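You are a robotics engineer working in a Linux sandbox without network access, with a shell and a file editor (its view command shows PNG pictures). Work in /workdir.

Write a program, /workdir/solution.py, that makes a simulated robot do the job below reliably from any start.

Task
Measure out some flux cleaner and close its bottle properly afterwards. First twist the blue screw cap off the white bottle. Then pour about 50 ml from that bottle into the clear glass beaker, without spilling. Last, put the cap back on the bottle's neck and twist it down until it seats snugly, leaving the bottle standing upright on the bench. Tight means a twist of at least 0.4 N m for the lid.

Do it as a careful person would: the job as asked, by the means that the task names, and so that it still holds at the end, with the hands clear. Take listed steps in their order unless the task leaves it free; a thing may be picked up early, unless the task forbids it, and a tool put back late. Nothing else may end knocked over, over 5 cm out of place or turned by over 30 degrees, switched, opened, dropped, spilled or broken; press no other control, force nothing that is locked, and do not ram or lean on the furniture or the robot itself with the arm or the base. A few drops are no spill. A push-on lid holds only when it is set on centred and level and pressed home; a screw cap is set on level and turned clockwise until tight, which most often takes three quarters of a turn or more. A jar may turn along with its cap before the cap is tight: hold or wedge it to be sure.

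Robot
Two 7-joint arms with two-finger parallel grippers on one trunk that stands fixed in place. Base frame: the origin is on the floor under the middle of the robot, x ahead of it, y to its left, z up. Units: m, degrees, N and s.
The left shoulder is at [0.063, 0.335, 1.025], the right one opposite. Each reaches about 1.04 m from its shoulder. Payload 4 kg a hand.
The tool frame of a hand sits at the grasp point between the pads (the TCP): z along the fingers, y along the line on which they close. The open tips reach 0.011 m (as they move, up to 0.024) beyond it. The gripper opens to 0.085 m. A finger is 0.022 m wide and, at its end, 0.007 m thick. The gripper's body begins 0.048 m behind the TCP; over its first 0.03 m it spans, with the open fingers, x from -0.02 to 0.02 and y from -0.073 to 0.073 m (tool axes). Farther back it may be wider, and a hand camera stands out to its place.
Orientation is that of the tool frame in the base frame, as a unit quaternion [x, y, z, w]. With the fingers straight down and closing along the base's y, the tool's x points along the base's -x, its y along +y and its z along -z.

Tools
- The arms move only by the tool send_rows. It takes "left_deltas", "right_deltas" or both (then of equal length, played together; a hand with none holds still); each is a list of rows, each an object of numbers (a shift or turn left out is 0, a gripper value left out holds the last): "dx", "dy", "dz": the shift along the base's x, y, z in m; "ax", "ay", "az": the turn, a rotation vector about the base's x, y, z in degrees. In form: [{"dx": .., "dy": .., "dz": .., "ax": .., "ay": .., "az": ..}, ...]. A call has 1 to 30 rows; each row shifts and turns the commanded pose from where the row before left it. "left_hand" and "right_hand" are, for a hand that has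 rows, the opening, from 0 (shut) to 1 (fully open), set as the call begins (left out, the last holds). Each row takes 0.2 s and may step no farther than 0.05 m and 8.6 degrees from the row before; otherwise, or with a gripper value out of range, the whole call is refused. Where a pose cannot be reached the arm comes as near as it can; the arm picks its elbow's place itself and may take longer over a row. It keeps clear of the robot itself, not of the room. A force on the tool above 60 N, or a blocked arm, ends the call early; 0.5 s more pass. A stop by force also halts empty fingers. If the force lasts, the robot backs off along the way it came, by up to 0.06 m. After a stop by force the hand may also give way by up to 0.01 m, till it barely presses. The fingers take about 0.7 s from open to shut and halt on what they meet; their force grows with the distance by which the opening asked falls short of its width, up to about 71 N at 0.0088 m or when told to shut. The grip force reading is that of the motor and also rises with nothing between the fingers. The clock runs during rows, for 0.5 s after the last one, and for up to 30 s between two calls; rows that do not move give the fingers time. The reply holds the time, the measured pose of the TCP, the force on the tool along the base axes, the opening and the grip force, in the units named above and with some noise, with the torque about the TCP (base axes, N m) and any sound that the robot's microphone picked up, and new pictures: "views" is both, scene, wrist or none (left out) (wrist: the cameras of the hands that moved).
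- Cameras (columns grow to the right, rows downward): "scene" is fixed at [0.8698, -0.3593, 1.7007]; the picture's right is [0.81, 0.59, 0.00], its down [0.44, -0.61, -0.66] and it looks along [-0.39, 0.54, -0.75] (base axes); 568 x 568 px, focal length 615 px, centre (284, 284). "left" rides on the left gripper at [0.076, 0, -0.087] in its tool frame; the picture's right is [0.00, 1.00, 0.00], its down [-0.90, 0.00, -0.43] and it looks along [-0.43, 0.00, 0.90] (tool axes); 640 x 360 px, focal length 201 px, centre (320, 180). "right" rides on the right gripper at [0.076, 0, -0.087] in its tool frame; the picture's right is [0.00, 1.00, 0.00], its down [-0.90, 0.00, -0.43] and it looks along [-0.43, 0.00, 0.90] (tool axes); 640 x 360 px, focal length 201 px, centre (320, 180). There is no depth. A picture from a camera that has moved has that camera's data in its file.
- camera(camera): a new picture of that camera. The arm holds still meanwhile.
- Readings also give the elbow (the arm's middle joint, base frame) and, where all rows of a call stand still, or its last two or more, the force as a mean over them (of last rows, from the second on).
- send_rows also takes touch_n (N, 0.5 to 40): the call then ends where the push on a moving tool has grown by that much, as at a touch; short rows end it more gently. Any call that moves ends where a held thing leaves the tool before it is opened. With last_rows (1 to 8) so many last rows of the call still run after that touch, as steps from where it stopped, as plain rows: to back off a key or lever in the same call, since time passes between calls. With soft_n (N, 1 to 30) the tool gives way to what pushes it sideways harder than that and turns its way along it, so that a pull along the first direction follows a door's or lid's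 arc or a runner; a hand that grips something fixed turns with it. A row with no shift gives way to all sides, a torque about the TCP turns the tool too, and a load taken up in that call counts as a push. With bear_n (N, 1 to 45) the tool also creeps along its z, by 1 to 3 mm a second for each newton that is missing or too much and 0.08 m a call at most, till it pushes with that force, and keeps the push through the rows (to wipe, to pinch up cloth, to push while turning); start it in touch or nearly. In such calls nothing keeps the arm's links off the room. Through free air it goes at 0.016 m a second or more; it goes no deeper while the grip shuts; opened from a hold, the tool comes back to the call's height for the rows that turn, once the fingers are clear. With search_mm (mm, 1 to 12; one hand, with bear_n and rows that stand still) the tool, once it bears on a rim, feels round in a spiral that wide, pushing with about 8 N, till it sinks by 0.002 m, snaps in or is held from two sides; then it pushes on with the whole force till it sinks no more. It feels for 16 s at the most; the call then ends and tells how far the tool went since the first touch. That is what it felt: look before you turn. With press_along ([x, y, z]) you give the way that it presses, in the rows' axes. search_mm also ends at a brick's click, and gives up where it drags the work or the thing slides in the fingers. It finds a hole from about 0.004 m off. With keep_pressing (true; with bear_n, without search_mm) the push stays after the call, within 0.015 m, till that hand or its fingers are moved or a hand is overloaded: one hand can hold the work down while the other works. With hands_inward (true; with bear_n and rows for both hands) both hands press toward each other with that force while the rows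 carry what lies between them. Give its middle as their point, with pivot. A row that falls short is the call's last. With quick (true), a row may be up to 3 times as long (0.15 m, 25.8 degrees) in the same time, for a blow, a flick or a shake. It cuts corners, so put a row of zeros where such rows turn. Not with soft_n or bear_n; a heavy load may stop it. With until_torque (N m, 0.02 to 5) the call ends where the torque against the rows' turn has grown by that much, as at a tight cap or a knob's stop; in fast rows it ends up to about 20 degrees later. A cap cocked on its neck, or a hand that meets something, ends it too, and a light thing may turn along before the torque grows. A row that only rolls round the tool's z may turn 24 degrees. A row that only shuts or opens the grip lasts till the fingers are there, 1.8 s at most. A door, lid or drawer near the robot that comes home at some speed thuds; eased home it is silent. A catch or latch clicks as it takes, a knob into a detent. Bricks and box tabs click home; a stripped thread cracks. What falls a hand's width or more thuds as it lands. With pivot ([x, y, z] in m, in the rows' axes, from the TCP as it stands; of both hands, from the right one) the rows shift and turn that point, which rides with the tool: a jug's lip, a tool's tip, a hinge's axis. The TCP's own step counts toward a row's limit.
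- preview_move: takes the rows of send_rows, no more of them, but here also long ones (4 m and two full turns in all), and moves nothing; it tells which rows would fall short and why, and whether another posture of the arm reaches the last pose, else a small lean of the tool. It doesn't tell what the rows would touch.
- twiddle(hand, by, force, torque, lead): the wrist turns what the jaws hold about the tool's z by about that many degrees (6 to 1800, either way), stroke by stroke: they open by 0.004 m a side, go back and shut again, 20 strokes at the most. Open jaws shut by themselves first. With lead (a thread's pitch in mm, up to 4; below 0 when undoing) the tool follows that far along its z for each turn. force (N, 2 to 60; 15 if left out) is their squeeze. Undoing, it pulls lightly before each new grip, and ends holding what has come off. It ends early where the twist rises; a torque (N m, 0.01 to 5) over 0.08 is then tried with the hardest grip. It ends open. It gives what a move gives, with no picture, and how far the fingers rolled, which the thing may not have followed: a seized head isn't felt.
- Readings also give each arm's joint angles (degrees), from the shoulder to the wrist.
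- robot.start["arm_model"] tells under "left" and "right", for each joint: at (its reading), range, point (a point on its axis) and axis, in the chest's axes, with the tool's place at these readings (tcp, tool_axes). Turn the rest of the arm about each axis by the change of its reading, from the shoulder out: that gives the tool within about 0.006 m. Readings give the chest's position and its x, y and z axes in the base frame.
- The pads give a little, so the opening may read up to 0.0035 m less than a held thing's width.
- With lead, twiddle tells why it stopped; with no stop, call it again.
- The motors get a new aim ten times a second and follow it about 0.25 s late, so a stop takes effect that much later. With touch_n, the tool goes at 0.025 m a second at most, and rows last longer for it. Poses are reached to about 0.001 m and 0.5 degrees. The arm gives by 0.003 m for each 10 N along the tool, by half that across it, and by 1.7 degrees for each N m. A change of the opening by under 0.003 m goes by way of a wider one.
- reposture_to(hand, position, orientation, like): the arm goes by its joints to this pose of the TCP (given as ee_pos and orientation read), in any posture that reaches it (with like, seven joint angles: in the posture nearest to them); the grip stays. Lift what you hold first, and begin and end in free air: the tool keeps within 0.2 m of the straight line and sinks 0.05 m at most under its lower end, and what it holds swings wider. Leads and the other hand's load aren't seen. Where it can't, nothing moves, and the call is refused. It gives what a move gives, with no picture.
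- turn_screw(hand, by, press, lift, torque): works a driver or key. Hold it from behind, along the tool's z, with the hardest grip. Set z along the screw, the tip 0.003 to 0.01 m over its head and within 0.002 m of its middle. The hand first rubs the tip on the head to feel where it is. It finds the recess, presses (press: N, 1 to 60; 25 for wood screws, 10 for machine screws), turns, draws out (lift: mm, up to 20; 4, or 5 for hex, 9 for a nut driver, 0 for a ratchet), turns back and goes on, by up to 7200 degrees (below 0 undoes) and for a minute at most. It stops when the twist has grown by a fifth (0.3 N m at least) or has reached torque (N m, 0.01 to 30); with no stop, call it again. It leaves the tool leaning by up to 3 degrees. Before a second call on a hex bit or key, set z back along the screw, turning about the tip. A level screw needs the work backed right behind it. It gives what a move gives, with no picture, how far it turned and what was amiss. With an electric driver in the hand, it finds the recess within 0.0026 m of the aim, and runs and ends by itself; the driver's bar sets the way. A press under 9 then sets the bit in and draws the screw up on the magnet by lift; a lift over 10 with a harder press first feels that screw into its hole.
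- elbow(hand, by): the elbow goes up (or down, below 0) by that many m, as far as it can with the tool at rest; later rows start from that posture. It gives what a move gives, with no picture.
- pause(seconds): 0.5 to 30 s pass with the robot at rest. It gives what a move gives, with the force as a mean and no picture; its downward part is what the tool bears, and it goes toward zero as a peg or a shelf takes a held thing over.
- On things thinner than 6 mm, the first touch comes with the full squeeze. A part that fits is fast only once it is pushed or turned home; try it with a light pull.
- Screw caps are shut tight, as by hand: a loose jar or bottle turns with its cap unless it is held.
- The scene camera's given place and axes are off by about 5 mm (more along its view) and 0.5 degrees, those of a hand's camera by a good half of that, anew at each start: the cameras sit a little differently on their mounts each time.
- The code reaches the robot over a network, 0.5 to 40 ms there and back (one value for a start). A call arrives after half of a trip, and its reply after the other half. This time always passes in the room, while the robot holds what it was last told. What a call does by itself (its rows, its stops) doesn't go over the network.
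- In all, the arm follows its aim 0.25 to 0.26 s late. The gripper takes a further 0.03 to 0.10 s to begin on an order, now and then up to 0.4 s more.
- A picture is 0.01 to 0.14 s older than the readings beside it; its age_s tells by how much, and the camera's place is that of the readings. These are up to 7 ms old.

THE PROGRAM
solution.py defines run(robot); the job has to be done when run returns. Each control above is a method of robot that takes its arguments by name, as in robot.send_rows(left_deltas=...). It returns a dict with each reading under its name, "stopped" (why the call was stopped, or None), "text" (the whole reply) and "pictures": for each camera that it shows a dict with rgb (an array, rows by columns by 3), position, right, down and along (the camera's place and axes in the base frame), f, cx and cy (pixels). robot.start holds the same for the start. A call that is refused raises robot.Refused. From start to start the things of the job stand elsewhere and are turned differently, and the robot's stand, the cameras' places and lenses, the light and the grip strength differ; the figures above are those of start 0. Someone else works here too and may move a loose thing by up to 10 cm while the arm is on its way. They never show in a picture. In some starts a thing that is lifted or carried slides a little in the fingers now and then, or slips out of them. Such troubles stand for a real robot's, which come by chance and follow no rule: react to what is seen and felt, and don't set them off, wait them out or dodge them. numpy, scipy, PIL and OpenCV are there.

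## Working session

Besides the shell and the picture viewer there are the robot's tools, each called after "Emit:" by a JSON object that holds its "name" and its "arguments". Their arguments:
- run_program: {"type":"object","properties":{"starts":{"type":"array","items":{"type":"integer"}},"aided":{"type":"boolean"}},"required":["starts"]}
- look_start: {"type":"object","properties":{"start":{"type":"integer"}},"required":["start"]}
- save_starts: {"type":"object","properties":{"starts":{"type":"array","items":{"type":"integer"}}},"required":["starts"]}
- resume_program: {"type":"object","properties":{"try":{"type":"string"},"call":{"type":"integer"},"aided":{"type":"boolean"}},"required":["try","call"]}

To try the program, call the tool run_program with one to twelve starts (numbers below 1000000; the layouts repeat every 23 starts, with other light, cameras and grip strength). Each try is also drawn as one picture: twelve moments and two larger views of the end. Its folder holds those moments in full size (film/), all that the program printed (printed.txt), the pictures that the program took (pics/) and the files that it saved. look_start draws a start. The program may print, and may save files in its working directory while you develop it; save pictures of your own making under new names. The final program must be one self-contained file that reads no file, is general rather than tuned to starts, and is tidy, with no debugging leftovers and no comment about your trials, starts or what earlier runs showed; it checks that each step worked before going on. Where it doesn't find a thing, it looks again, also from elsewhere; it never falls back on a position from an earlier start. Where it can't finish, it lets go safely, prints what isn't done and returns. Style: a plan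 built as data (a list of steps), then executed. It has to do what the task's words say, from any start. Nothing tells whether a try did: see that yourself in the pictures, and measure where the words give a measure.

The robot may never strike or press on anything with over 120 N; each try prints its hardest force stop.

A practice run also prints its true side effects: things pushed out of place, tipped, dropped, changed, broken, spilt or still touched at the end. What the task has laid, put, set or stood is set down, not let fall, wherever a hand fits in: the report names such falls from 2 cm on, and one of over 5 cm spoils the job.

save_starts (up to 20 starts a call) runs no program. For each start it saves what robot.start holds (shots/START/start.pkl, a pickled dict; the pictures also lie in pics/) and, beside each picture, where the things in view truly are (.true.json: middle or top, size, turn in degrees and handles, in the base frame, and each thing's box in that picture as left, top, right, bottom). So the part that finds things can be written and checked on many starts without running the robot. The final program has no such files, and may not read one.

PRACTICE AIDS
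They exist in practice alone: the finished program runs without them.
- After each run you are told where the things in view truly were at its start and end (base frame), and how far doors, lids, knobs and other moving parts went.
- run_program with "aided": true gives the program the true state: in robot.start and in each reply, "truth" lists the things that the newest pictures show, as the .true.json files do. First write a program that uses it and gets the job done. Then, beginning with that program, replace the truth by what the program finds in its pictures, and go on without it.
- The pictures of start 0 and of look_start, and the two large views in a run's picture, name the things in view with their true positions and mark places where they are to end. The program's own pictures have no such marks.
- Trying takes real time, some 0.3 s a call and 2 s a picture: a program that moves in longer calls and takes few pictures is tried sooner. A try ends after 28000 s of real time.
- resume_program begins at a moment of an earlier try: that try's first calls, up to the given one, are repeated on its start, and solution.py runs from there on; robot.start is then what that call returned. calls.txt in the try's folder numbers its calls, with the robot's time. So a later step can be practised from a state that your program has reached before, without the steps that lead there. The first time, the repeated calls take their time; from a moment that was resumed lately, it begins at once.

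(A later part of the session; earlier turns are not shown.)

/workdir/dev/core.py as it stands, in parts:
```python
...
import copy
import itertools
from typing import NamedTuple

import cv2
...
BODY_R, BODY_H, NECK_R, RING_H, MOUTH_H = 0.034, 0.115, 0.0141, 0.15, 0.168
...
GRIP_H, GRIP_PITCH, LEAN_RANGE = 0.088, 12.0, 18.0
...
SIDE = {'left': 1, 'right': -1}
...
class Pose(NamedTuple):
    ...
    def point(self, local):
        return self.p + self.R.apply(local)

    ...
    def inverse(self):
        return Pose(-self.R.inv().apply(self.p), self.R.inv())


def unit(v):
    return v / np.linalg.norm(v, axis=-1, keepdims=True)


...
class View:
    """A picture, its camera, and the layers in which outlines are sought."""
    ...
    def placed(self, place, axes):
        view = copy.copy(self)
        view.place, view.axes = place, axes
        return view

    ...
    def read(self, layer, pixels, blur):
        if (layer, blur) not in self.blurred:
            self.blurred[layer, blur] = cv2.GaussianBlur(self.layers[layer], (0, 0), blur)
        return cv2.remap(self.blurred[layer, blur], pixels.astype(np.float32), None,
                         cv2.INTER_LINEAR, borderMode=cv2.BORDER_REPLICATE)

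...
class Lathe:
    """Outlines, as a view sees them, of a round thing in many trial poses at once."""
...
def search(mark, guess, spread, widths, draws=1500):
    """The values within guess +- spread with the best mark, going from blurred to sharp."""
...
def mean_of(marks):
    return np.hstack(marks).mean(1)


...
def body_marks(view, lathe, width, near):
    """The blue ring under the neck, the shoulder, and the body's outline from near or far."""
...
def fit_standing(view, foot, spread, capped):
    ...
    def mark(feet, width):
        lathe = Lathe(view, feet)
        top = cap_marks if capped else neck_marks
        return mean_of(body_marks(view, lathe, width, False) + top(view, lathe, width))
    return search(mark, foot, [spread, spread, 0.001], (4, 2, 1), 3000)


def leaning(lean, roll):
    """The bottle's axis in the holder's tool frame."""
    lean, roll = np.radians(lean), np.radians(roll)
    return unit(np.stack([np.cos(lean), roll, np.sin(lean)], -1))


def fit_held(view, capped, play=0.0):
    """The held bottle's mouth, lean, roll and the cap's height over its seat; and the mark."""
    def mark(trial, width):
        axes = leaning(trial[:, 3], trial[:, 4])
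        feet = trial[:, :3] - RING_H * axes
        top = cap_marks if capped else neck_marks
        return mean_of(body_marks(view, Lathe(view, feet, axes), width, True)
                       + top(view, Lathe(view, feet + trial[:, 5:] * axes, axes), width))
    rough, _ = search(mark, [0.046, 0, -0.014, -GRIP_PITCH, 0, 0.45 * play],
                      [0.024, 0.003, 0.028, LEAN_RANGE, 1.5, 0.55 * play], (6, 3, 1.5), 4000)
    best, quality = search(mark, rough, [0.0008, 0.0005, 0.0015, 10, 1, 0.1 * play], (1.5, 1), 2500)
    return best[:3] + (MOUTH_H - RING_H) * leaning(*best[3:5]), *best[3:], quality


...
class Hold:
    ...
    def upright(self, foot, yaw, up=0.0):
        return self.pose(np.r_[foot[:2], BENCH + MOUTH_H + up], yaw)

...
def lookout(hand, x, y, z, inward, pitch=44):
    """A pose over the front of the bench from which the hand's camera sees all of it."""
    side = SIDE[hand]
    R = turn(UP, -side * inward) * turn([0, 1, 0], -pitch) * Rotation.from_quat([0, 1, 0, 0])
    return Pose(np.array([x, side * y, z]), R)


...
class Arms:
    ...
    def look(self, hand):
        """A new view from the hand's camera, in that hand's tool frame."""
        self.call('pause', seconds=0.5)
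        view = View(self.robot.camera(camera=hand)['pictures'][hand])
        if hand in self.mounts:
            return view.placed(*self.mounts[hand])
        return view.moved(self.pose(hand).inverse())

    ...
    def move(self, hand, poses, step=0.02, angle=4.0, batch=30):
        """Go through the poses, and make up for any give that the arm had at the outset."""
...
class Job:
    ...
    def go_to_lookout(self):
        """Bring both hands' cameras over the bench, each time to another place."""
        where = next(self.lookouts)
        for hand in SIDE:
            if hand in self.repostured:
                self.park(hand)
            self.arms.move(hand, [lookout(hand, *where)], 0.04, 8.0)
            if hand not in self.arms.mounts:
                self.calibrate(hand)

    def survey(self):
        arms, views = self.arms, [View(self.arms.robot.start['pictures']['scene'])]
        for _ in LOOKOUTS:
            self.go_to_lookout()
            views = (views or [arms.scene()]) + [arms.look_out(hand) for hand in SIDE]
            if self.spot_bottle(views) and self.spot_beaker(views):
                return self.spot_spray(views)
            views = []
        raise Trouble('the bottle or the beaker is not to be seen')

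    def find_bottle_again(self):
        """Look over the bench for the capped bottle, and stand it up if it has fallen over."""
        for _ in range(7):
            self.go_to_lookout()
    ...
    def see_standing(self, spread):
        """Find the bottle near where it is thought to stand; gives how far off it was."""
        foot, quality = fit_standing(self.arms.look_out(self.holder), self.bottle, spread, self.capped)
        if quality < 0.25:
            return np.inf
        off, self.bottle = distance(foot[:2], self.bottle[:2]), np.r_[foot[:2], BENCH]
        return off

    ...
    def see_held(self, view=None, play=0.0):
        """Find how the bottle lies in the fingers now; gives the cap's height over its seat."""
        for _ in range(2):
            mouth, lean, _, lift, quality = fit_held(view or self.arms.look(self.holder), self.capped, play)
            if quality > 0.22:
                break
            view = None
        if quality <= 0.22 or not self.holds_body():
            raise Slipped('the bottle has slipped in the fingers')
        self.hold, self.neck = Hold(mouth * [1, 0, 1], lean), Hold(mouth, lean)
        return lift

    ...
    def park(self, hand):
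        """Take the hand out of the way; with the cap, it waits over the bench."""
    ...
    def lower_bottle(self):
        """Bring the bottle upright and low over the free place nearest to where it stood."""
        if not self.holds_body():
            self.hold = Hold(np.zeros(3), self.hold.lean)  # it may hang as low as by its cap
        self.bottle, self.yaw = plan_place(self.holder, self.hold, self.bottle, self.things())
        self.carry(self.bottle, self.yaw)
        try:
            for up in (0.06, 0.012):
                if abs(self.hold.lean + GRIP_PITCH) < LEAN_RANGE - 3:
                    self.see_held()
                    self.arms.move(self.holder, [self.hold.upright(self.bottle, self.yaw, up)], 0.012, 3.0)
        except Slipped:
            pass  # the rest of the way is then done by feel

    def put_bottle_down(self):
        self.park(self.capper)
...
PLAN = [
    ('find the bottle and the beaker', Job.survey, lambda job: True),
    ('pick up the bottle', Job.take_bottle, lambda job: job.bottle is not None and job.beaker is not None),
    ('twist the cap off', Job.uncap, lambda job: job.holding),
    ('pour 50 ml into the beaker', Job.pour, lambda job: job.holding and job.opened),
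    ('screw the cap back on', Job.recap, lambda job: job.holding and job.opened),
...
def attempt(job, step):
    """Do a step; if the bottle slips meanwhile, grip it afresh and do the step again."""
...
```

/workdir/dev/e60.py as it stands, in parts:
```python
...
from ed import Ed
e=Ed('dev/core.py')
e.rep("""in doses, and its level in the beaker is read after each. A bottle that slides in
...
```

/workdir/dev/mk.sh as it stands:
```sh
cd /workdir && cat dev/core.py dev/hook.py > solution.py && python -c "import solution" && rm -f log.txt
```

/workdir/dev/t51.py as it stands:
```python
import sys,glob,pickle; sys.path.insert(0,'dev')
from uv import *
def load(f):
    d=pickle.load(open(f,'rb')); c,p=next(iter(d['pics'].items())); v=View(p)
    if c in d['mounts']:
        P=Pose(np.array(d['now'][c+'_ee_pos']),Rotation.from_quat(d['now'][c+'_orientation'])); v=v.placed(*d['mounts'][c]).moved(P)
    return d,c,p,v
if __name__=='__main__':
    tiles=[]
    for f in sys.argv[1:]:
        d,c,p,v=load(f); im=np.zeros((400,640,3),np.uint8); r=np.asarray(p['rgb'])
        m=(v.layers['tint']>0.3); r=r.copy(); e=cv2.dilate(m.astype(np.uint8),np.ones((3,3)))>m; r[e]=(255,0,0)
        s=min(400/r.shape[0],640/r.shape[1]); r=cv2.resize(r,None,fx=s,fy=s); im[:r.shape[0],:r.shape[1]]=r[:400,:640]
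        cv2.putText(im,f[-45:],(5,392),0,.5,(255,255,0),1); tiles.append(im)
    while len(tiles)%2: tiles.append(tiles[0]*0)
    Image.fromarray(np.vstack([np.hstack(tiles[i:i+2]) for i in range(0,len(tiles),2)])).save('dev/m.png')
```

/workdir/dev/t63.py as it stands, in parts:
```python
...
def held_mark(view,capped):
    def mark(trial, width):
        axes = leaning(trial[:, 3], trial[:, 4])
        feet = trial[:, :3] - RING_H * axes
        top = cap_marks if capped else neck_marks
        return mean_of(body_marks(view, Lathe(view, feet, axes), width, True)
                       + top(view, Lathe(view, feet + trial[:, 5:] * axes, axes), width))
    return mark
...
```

View /workdir/dev/m.png

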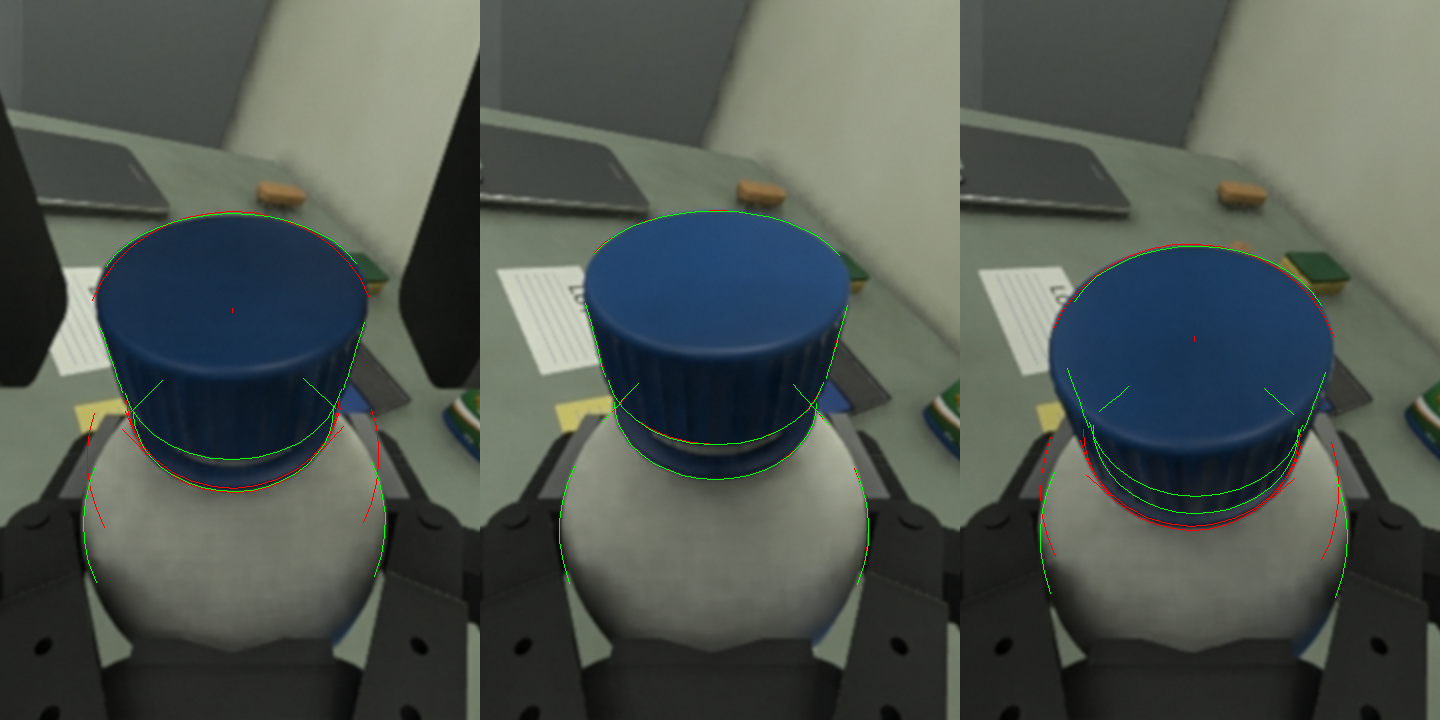

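```bash
cd /workdir && python - <<'E'
import glob,re,numpy as np
rows=[]
for f in sorted(glob.glob('runs/*/log.txt')):
    if int(f.split('/')[1][:3])<17: continue
    prev=None
    for l in open(f):
        m=re.search(r'(\d+) fit_held mouth \[(.*?)\] lean (\S+) roll \S+ lift (\S+) q (\S+) err \[(.*?)\] gap (\S+)',l)
        if m:
            e=np.linalg.norm(np.array(m[6].split(),float))
            rows.append((f.split('/')[1],int(m[1]),np.array(m[2].split(),float),float(m[3]),float(m[4]),float(m[5]),e,float(m[7]),prev,'truelift' in l)); prev=float(m[3])
r=[x for x in rows if np.isfinite(x[6])]
print(len(rows),len(r))
for x in r:
    if x[6]>4 and x[5]>0.2: print(x[:2],x[2],*x[3:6],round(x[6],1),*x[7:])
g=[x for x in r if x[6]<3]
print('leans',np.percentile([x[3] for x in g],[0,1,5,50,95,100]),'q',np.percentile([x[5] for x in g],[0,1,5,50]))
print('big changes',[(x[0],x[1],x[8],x[3]) for x in g if x[8] is not None and abs(x[3]-x[8])>7])
print('unaided extreme',[(x[0],x[1],x[8],x[3],x[5]) for x in rows if not np.isfinite(x[6]) and abs(x[3]+12)>12])
E
ls runs/*/p*see_held.pkl | wc -l
```

```text
816 816
('019_start16', 27) [ 48.09   0.39 -11.98] -8.1 0.0 0.29 7.0 0.0655 None False
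('020_start3', 142) [ 57.38  -0.56 -40.49] -26.7 2.6 0.3 4.4 0.065 -23.4 True
('023_start2', 33) [ 48.66  -2.5  -15.17] 0.6 0.0 0.21 22.0 0.0673 None False
('023_start2', 35) [ 48.56  -2.35 -15.04] 0.6 0.0 0.21 21.9 0.0673 0.6 False
('027_start113', 39) [ 50.75  -0.11 -15.01] -10.0 0.0 0.35 6.3 0.065 8.2 False
('038_start3', 31) [42.6  -1.6  -8.63] -8.3 0.0 0.29 6.3 0.0655 None False
('039_start4', 33) [44.55  0.22 -9.67] -8.9 0.0 0.29 4.6 0.0651 None False
('041_start1', 32) [42.43 -0.88 -8.32] -8.1 0.0 0.26 7.4 0.0654 None False
('044_start3002', 139) [ 59.36   0.59 -42.59] -40.0 -1.6 0.25 22.7 0.0648 -19.7 True
('044_start3002', 157) [ 55.83   0.74 -44.77] -37.1 -1.2 0.24 15.3 0.0646 -18.4 True
leans [-26.2   -23.821 -21.235 -12.85  -11.3    -8.2  ] q [0.16 0.25 0.32 0.44]
big changes [('019_start21', 118, -26.1, -11.8), ('020_start3', 66, -12.7, -20.6), ('023_start2', 61, 0.6, -12.3), ('040_start15', 65, -22.4, -12.3), ('044_start3002', 147, -40.0, -18.4)]
unaided extreme []
961
```

```bash
cd /workdir && cat > dev/t64.py <<'E'
import sys; sys.path.insert(0,'dev')
from t63 import *
def get(f):
    d=pickle.load(open(f,'rb')); c,p=next(iter(d['pics'].items())); v=View(p).placed(*d['mounts'][c])
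    P=Pose(np.array(d['now'][c+'_ee_pos']),Rotation.from_quat(d['now'][c+'_orientation']))
    T={t['name']:P.inverse().point(np.array(t['centre'])) for t in d['truth'] or []}
    return d,v,T
if __name__=='__main__':
 for f in ['runs/044_start3002/p139_tighten-see_held.pkl','runs/044_start3002/p157_tighten-see_held.pkl']+glob.glob('runs/020_start3/p142*'):
    d,v,T=get(f); a=unit(T['lid']-T['flux cleaner bottle']); print(f,'true lean',np.degrees(np.arctan2(a[2],a[0])).round(1),'mouth',((T['flux cleaner bottle']+.084*a)*1000).round(1))
    mark=held_mark(v,True)
    for lean in range(-40,-14,2):
        b,q=search(mark,[.042,0,-.028,lean,0,.005],[.008,.003,.008,0,1.5,.0066],(3,1.5,1),2000)
        print('  ',lean,round(float(q),3),round(b[5]*1000,1),end=';')
    print()
E
python dev/t64.py
```

```text
runs/044_start3002/p139_tighten-see_held.pkl true lean -20.4 mouth [ 58.4   0.4 -34.7]
   -40 0.251 -1.5;   -38 0.232 -1.6;   -36 0.225 -1.6;   -34 0.227 -1.6;   -32 0.226 -1.6;   -30 0.221 -0.1;   -28 0.226 0.4;   -26 0.227 0.4;   -24 0.234 3.6;   -22 0.274 3.6;   -20 0.297 3.1;   -18 0.271 2.4;   -16 0.246 2.7;
runs/044_start3002/p157_tighten-see_held.pkl true lean -23.4 mouth [ 56.6  -0.  -39.5]
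   -40 0.231 -1.6;   -38 0.238 -1.6;   -36 0.236 -1.6;   -34 0.235 -1.6;   -32 0.232 -1.6;   -30 0.229 -1.6;   -28 0.234 -1.0;   -26 0.239 -0.2;   -24 0.243 1.2;   -22 0.249 1.0;   -20 0.243 0.5;   -18 0.237 0.3;   -16 0.206 0.6;
runs/020_start3/p142_tighten-see_held.pkl true lean -22.4 mouth [ 58.   -0.2 -38.5]
   -40 0.301 -1.6;   -38 0.289 -1.6;   -36 0.285 -1.0;   -34 0.274 -0.8;   -32 0.268 -0.7;   -30 0.266 1.3;   -28 0.278 2.4;   -26 0.289 3.0;   -24 0.305 3.2;   -22 0.315 3.9;   -20 0.299 3.9;   -18 0.278 3.5;   -16 0.237 2.5;
```

```bash
cd /workdir && cat > dev/t65.py <<'E'
import sys,time; sys.path.insert(0,'dev')
from t64 import *
import core
def variant(pen,fine_lift,fine_lean=10,widths=(6,3,1.5)):
    def fit(view,capped,play):
        m0=held_mark(view,capped)
        def mark(t,w): return m0(t,w)-pen*np.maximum(abs(t[:,3]+GRIP_PITCH)-8,0)
        rough,_=search(mark,[0.046,0,-0.014,-GRIP_PITCH,0,0.45*play],[0.024,0.003,0.028,LEAN_RANGE,1.5,0.55*play],widths,4000)
        best,q=search(mark,rough,[0.0008,0.0005,0.0015,fine_lean,1,fine_lift*play],(1.5,1),2500)
        return best[:3]+(MOUTH_H-RING_H)*leaning(*best[3:5]),*best[3:],m0(best[None],1)[0]
    return fit
V={'old':variant(0,.1),'pen2':variant(.002,.1),'pen2l':variant(.002,.35),'l':variant(0,.35),'pen4l':variant(.004,.35)}
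fs=[f for f in sorted(glob.glob('runs/*/p*see_held.pkl')) if int(f[5:8])>=17]
part=int(sys.argv[1]); out=[]
for f in fs[part::2]:
    d,v,T=get(f)
    if 'flux cleaner bottle' not in T or not 0.062<d['now'][d['H']+'_finger_gap']<0.07: continue
    play=0.012*(('tighten' in f or 'take_cap_off' in f) and d['capped'])
    c=T['flux cleaner bottle']
    if not play and c[0]>-0.017: continue
    row={}
    for k,fit in V.items():
        r=fit(v,d['capped'],play); e=np.linalg.norm(r[0]-.084*leaning(r[1],r[2])-c)*1000
        le=r[3]*1000-(np.linalg.norm(T['lid']-c)*1000-79) if play and 'lid' in T else np.nan
        row[k]=(e,le,r[1],r[4])
    out.append((f,row))
pickle.dump(out,open(f'dev/b{part}.pkl','wb'))
E
(time python dev/t65.py 0) 2>&1 & python dev/t65.py 1; wait; cat > dev/t66.py <<'E'
import pickle,numpy as np
R=pickle.load(open('dev/b0.pkl','rb'))+pickle.load(open('dev/b1.pkl','rb')); print(len(R))
for k in R[0][1]:
    a=np.array([r[k] for f,r in R]); print(k,'err pct',np.percentile(a[:,0],[50,90,99,100]).round(1),'lift err',np.nanpercentile(a[:,1],[0,1,50,99,100]).round(1),'q min',np.sort(a[:,3])[:4].round(2))
for f,r in R:
    if max(x[0] for x in r.values())>3.5 or max(abs(x[1]) for x in r.values())>1.3: print(f[5:45],{k:np.round(x,2).tolist() for k,x in r.items()})
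E
python dev/t66.py
```

```text
Traceback (most recent call last):
  File "/workdir/dev/t65.py", line 16, in <module>
    d,v,T=get(f)
          ~~~^^^
  File "/workdir/dev/t64.py", line 4, in get
    d=pickle.load(open(f,'rb')); c,p=next(iter(d['pics'].items())); v=View(p).placed(*d['mounts'][c])
                                                                                      ~~~~~~~~~~~^^^
KeyError: 'left'

real	1m9.253s
user	1m4.389s
sys	0m1.211sTraceback (most recent call last):
  File "/workdir/dev/t65.py", line 16, in <module>
    d,v,T=get(f)
          ~~~^^^
  File "/workdir/dev/t64.py", line 4, in get
    d=pickle.load(open(f,'rb')); c,p=next(iter(d['pics'].items())); v=View(p).placed(*d['mounts'][c])
                                                                                      ~~~~~~~~~~~^^^
KeyError: 'left'
Traceback (most recent call last):
  File "/workdir/dev/t66.py", line 2, in <module>
    R=pickle.load(open('dev/b0.pkl','rb'))+pickle.load(open('dev/b1.pkl','rb')); print(len(R))
                  ~~~~^^^^^^^^^^^^^^^^^^^
FileNotFoundError: [Errno 2] No such file or directory: 'dev/b0.pkl'
```

```bash
cd /workdir && sed -i 's/^    d,v,T=get(f)$/    try: d,v,T=get(f)\n    except KeyError: continue/' dev/t65.py && (python dev/t65.py 0 & python dev/t65.py 1; wait; python dev/t66.py)
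```

```text
158
old err pct [ 0.7  2.2 21.9 22.7] lift err [-5.2 -1.7 -0.6  0.5  0.5] q min [0.21 0.21 0.24 0.25]
pen2 err pct [0.8 1.8 7.1 7.6] lift err [-2.4 -1.4 -0.6  0.7  0.7] q min [0.23 0.23 0.24 0.25]
pen2l err pct [0.7 1.9 7.1 7.6] lift err [-2.  -1.4 -0.6  0.7  0.8] q min [0.23 0.23 0.25 0.25]
l err pct [ 0.7  2.  21.9 22.7] lift err [-5.3 -1.8 -0.6  0.5  0.6] q min [0.21 0.21 0.23 0.25]
pen4l err pct [0.7 1.8 6.8 7.5] lift err [-1.3 -1.3 -0.6  0.6  1.1] q min [0.23 0.23 0.24 0.26]
019_start16/p027_check_hold-see_held.pkl {'old': [6.99, nan, -8.09, 0.29], 'pen2': [7.01, nan, -8.07, 0.29], 'pen2l': [7.01, nan, -8.07, 0.29], 'l': [6.99, nan, -8.09, 0.29], 'pen4l': [6.95, nan, -8.14, 0.29]}
020_start2/p210_tighten-see_held.pkl {'old': [2.52, -1.61, -20.1, 0.29], 'pen2': [1.84, -0.83, -20.26, 0.3], 'pen2l': [1.86, -0.85, -20.22, 0.3], 'l': [2.56, -1.54, -20.08, 0.29], 'pen4l': [1.9, -0.88, -20.2, 0.3]}
020_start2/p230_tighten-see_held.pkl {'old': [2.01, -1.38, -20.28, 0.32], 'pen2': [1.98, -1.29, -20.26, 0.32], 'pen2l': [2.01, -1.25, -20.22, 0.32], 'l': [2.03, -1.38, -20.28, 0.32], 'pen4l': [2.08, -1.31, -20.19, 0.32]}
023_start2/p035_check_hold-see_held.pkl {'old': [21.88, nan, 0.61, 0.21], 'pen2': [7.14, nan, -6.96, 0.23], 'pen2l': [7.14, nan, -6.96, 0.23], 'l': [21.88, nan, 0.61, 0.21], 'pen4l': [6.71, nan, -7.22, 0.23]}
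038_start3/p031_check_hold-see_held.pkl {'old': [6.3, nan, -8.31, 0.29], 'pen2': [6.11, nan, -8.48, 0.29], 'pen2l': [6.11, nan, -8.48, 0.29], 'l': [6.3, nan, -8.31, 0.29], 'pen4l': [6.34, nan, -8.34, 0.29]}
041_start1/p032_check_hold-see_held.pkl {'old': [7.43, nan, -8.07, 0.26], 'pen2': [7.59, nan, -7.97, 0.26], 'pen2l': [7.59, nan, -7.97, 0.26], 'l': [7.43, nan, -8.07, 0.26], 'pen4l': [7.45, nan, -8.03, 0.26]}
044_start3002/p139_tighten-see_held.pkl {'old': [22.73, -5.21, -40.0, 0.25], 'pen2': [4.8, -2.38, -17.91, 0.24], 'pen2l': [4.8, -2.04, -17.9, 0.25], 'l': [22.73, -5.35, -40.0, 0.25], 'pen4l': [1.68, -0.69, -19.44, 0.3]}
020_start2/p041_check_hold-see_held.pkl {'old': [3.48, nan, -9.22, 0.29], 'pen2': [4.26, nan, -8.77, 0.29], 'pen2l': [4.26, nan, -8.77, 0.29], 'l': [3.48, nan, -9.22, 0.29], 'pen4l': [4.21, nan, -8.77, 0.29]}
020_start2/p200_tighten-see_held.pkl {'old': [1.86, -1.4, -20.5, 0.31], 'pen2': [1.81, -1.39, -20.52, 0.31], 'pen2l': [1.88, -1.4, -20.46, 0.31], 'l': [1.83, -1.41, -20.52, 0.31], 'pen4l': [1.8, -1.32, -20.54, 0.31]}
020_start2/p213_take_cap_off-see_held.pk {'old': [2.69, -1.62, -20.04, 0.29], 'pen2': [1.87, -0.85, -20.23, 0.3], 'pen2l': [1.86, -0.88, -20.24, 0.3], 'l': [2.69, -1.63, -20.02, 0.29], 'pen4l': [1.96, -0.84, -20.17, 0.3]}
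020_start3/p142_tighten-see_held.pkl {'old': [4.37, -0.32, -26.73, 0.3], 'pen2': [1.29, 0.73, -22.27, 0.32], 'pen2l': [1.29, 0.76, -22.24, 0.32], 'l': [1.05, 0.24, -22.32, 0.31], 'pen4l': [3.45, 1.08, -20.3, 0.3]}
021_start39/p134_tighten-see_held.pkl {'old': [2.9, -1.37, -21.19, 0.26], 'pen2': [1.35, 0.68, -20.96, 0.33], 'pen2l': [1.39, 0.68, -20.91, 0.33], 'l': [5.26, -1.0, -18.77, 0.26], 'pen4l': [1.34, 0.64, -20.94, 0.33]}
023_start2/p033_check_hold-see_held.pkl {'old': [22.03, nan, 0.65, 0.21], 'pen2': [6.95, nan, -7.05, 0.23], 'pen2l': [6.95, nan, -7.05, 0.23], 'l': [22.03, nan, 0.65, 0.21], 'pen4l': [6.77, nan, -7.05, 0.23]}
039_start4/p033_check_hold-see_held.pkl {'old': [4.65, nan, -8.88, 0.29], 'pen2': [4.57, nan, -8.89, 0.29], 'pen2l': [4.57, nan, -8.89, 0.29], 'l': [4.65, nan, -8.88, 0.29], 'pen4l': [4.58, nan, -8.87, 0.29]}
044_start3002/p157_tighten-see_held.pkl {'old': [15.3, -1.73, -37.05, 0.24], 'pen2': [3.2, 0.36, -21.45, 0.25], 'pen2l': [3.22, 0.41, -21.42, 0.25], 'l': [13.78, -1.82, -35.81, 0.23], 'pen4l': [5.5, -0.03, -19.71, 0.24]}
```

```bash
cd /workdir && python - <<'E'
s=open('dev/core.py').read()
def rep(a,b):
    global s
    assert s.count(a)==1,a; s=s.replace(a,b)
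rep('''        top = cap_marks if capped else neck_marks
        return mean_of(body_marks(view, Lathe(view, feet, axes), width, True)
                       + top(view, Lathe(view, feet + trial[:, 5:] * axes, axes), width))
''','''        top = cap_marks if capped else neck_marks
        unlikely = 0.003 * np.maximum(abs(trial[:, 3] + GRIP_PITCH) - 8, 0)
        return mean_of(body_marks(view, Lathe(view, feet, axes), width, True)
                       + top(view, Lathe(view, feet + trial[:, 5:] * axes, axes), width)) - unlikely
''')
rep('10, 1, 0.1 * play]','10, 1, 0.3 * play]')
rep('''            if quality > 0.22:
                break
            view = None
        if quality <= 0.22 or''','''            if quality > 0.21:
                break
            view = None
        if quality <= 0.21 or''')
rep('''        if quality < 0.25:
            return np.inf
        off''','''        if quality < 0.2:
            return np.inf
        off''')
open('dev/core.py','w').write(s)
E
cat > dev/res3002.py <<'E'
def _run(robot):
    job = Job(robot); a = job.arms
    robot.start = dict(robot.start); robot.start['left_joint angles'] = [28.1, 2.3, -2.4, 74.8, 0.1, 102.9, 149.5]; robot.start['right_joint angles'] = [32.2, 9.9, -5.8, 66.1, 1.0, 104.0, 142.4]
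    for h, sh in (('left', [2.3, -2.75, -1.8]), ('right', [-0.47, 2.11, 1.65])):
        v = a.look(h); a.mounts[h] = v.place + np.array(sh) / 1000, v.axes
    job.holder, job.capper, job.repostured = 'right', 'left', {'right'}
    job.bottle, job.beaker, job.spray = np.array([.701, .189, .9]), np.array([.852, .031, .9]), np.array([1.116, .241, .9])
    job.find_bottle_again()
    for name, step, ready in PLAN[1:]: attempt(job, step); print('ok', name)
    print(job.poured)
E
cat dev/core.py dev/hook.py dev/res3002.py > solution.py; python -c "import solution"; rm -f log.txt
```

```text
(no output)
```

Emit:
{"name": "resume_program", "arguments": {"try": "043_start3002", "call": 38}}

```text
start 3002: the program ran to its end; ended at 66 s after 6 calls; force stops 0; side effects: none; picture: runs/045_start3002/film.png
truly, at the start (base frame, m): flux cleaner bottle middle [0.701, 0.189, 0.984], turned 29.0 degrees; lab beaker middle [0.843, 0.031, 0.947], turned -68.0 degrees; lid middle [0.701, 0.189, 1.063], turned 29.0 degrees
truly, at the end (base frame, m): flux cleaner bottle middle [0.681, 0.336, 0.984], turned 42.0 degrees; lab beaker middle [0.843, 0.031, 0.947], turned -68.0 degrees; lid middle [0.681, 0.336, 1.063], turned 42.0 degrees; lot card middle [0.76, 0.32, 0.9], turned -93.0 degrees; lot card middle [0.76, 0.48, 0.9], turned -88.0 degrees; ink pad middle [0.99, 0.35, 0.908], turned -90.0 degrees; left side bench drawer middle [0.837, 0.404, 0.778], slid to 0.0 (shut 0.0, open 0.415)
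truly, parts that move: left side bench drawer slides from 0 (shut) to 415 (open) mm: 0 at the start, 0 to 0 on the way, 0 at the end; parts scale tare button slides from 0 (shut) to 2 (open) mm: -0 at the start, -0 to -0 on the way, -0 at the end
CRASH FellShort('the left hand fell short of its pose')
```

```bash
cd /workdir && cut -c1-260 runs/045_start3002/log.txt; cat runs/045_start3002/calls.txt | tail -8; python - <<'E'
import pickle
d=pickle.load(open('/workdir/runs/045_start3002/p000_start.pkl','rb')) if __import__('os').path.exists('/workdir/runs/045_start3002/p000_start.pkl') else None
print(d and d['now'])
E
ls runs/045_start3002
```

```text
!!! TROUBLE 6 FellShort ('the left hand fell short of its pose',) ['find_bottle_again', 'go_to_lookout'] [-55.7, 8.6, -91.2, 90.6, 31.1, 50.7, 145.4] [44.9, 36.2, -5.5, 93.5, -18.1, -31.3, 12.1]
Traceback (most recent call last):
  File "solution.py", line 1630, in run
    try: _run(SPY)
         ~~~~^^^^^
  File "solution.py", line 1647, in _run
    job.find_bottle_again()
    ~~~~~~~~~~~~~~~~~~~~~^^
  File "solution.py", line 890, in find_bottle_again
    self.go_to_lookout()
    ~~~~~~~~~~~~~~~~~~^^
  File "solution.py", line 873, in go_to_lookout
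    self.arms.move(hand, [lookout(hand, *where)], 0.04, 8.0)
    ~~~~~~~~~~~~~~^^^^^^^^^^^^^^^^^^^^^^^^^^^^^^^^^^^^^^^^^^
  File "solution.py", line 776, in move
    raise FellShort(f'the {hand} hand fell short of its pose')
<run_path>.FellShort: the left hand fell short of its pose

END 66.0
37 60.0 s send_rows
38 61.0 s pause
39 62.0 s pause
40 62.1 s camera
41 63.2 s pause
42 63.2 s camera
43 65.3 s send_rows
44 66.0 s send_rows
None
calls.txt
film
film.png
log.txt
p002_.pkl
p004_.pkl
pics
printed.txt
solution.py
```

```bash
cd /workdir && python - <<'E'
s=open('dev/core.py').read()
def rep(a,b):
    global s
    assert s.count(a)==1,a; s=s.replace(a,b)
rep('''        for hand in SIDE:
            if hand in self.repostured:
                self.park(hand)
            self.arms.move(hand, [lookout(hand, *where)], 0.04, 8.0)
            if hand not in''','''        for hand in sorted(self.repostured):
            self.park(hand)
        for hand in SIDE:
            with suppress(FellShort):
                self.arms.move(hand, [lookout(hand, *where)], 0.04, 8.0)
            if hand not in''')
rep('''            views = []
            for hand in [self.capper] if self.holding else SIDE:
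                self.park(hand)
                arms.move(hand, [lookout(hand, *where)], 0.03, 6.0)
''','''            views = []
            for hand in [self.capper] if self.holding else (self.holder, self.capper):
                self.park(hand)
                with suppress(FellShort):
                    arms.move(hand, [lookout(hand, *where)], 0.03, 6.0)
''')
rep('''import itertools
from typing''','''import itertools
from contextlib import suppress
from typing''')
rep('''        try:
            for up in (0.06, 0.012):
                if abs(self.hold.lean + GRIP_PITCH) < LEAN_RANGE - 3:
                    self.see_held()
                    self.arms.move(self.holder, [self.hold.upright(self.bottle, self.yaw, up)], 0.012, 3.0)
        except Slipped:
            pass  # the rest of the way is then done by feel
''','''        with suppress(Slipped):  # the rest of the way is then done by feel
            for up in (0.06, 0.012):
                if abs(self.hold.lean + GRIP_PITCH) < LEAN_RANGE - 3:
                    self.see_held()
                    self.arms.move(self.holder, [self.hold.upright(self.bottle, self.yaw, up)], 0.012, 3.0)
''')
open('dev/core.py','w').write(s)
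E
cat dev/core.py dev/hook.py dev/res3002.py > solution.py; python -c "import solution"; rm -f log.txt
```

```text
(no output)
```

Emit:
{"name": "resume_program", "arguments": {"try": "043_start3002", "call": 38}}

```text
start 3002: the program ran to its end; ended at 434 s after 184 calls; force stops 0; side effects: none; picture: runs/046_start3002/film.png
truly, at the start (base frame, m): flux cleaner bottle middle [0.701, 0.189, 0.984], turned 29.0 degrees; lab beaker middle [0.843, 0.031, 0.947], turned -68.0 degrees; lid middle [0.701, 0.189, 1.063], turned 29.0 degrees
truly, at the end (base frame, m): flux cleaner bottle middle [0.681, 0.335, 0.984], turned 32.0 degrees; lab beaker middle [0.843, 0.031, 0.947], turned -69.0 degrees; lid middle [0.681, 0.335, 1.063], turned 130.0 degrees; lot card middle [0.76, 0.32, 0.9], turned -93.0 degrees; lot card middle [0.76, 0.48, 0.9], turned -88.0 degrees; ink pad middle [0.99, 0.35, 0.908], turned -90.0 degrees; left side bench drawer middle [0.837, 0.404, 0.778], slid to 0.0 (shut 0.0, open 0.415); rubber stamp middle [0.96, 0.48, 0.939], turned -90.0 degrees
truly, parts that move: left side bench drawer slides from 0 (shut) to 415 (open) mm: 0 at the start, 0 to 0 on the way, 0 at the end; parts scale tare button slides from 0 (shut) to 2 (open) mm: -0 at the start, -0 to -0 on the way, -0 at the end; flux cleaner spray bottle trigger turns from 0 (shut) to 20 (open) degrees: -0 at the start, -0 to -0 on the way, -0 at the end
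ok pick up the bottle
ok twist the cap off
ok pour 50 ml into the beaker
ok screw the cap back on
ok stand the bottle on the bench
ok clear the hands
51.45105270615837
```

```bash
cd /workdir && cp dev/core.py dev/core8.py && awk 'length>112' dev/core.py; sh dev/mk.sh; cat > dev/sum.py <<'E'
import sys,glob,re
for f in sorted(glob.glob(f'/workdir/runs/{sys.argv[1]}_start*/log.txt')):
    L=open(f).read().split('\n'); out=[]
    ml=[re.search(r'millilitres (\S+) model (\S+)',l).groups() for l in L if ' millilitres ' in l]
    qs=lambda k:[float(re.search(r' q (\S+)',l)[1]) for l in L if k in l]
    print(f.split('/')[3],'ml',[(a[:4],b) for a,b in ml],'minq held',min(qs('fit_held'),default=0),'stand',min(qs('fit_standing'),default=0),'captries',sum('see_cap' in l for l in L),'twid',[re.search(r'rolled: (\S+?)\'',l)[1] for l in L if 'twiddle' in l],'lean',min((float(re.search(r'lean (\S+)',l)[1]) for l in L if 'fit_held' in l),default=0))
    for l in L:
        if 'TROUBLE' in l or 'Trace' in l or 'sound' in l or 'thud' in l: print('     ',l[:170])
E
```

```text
(no output)
```

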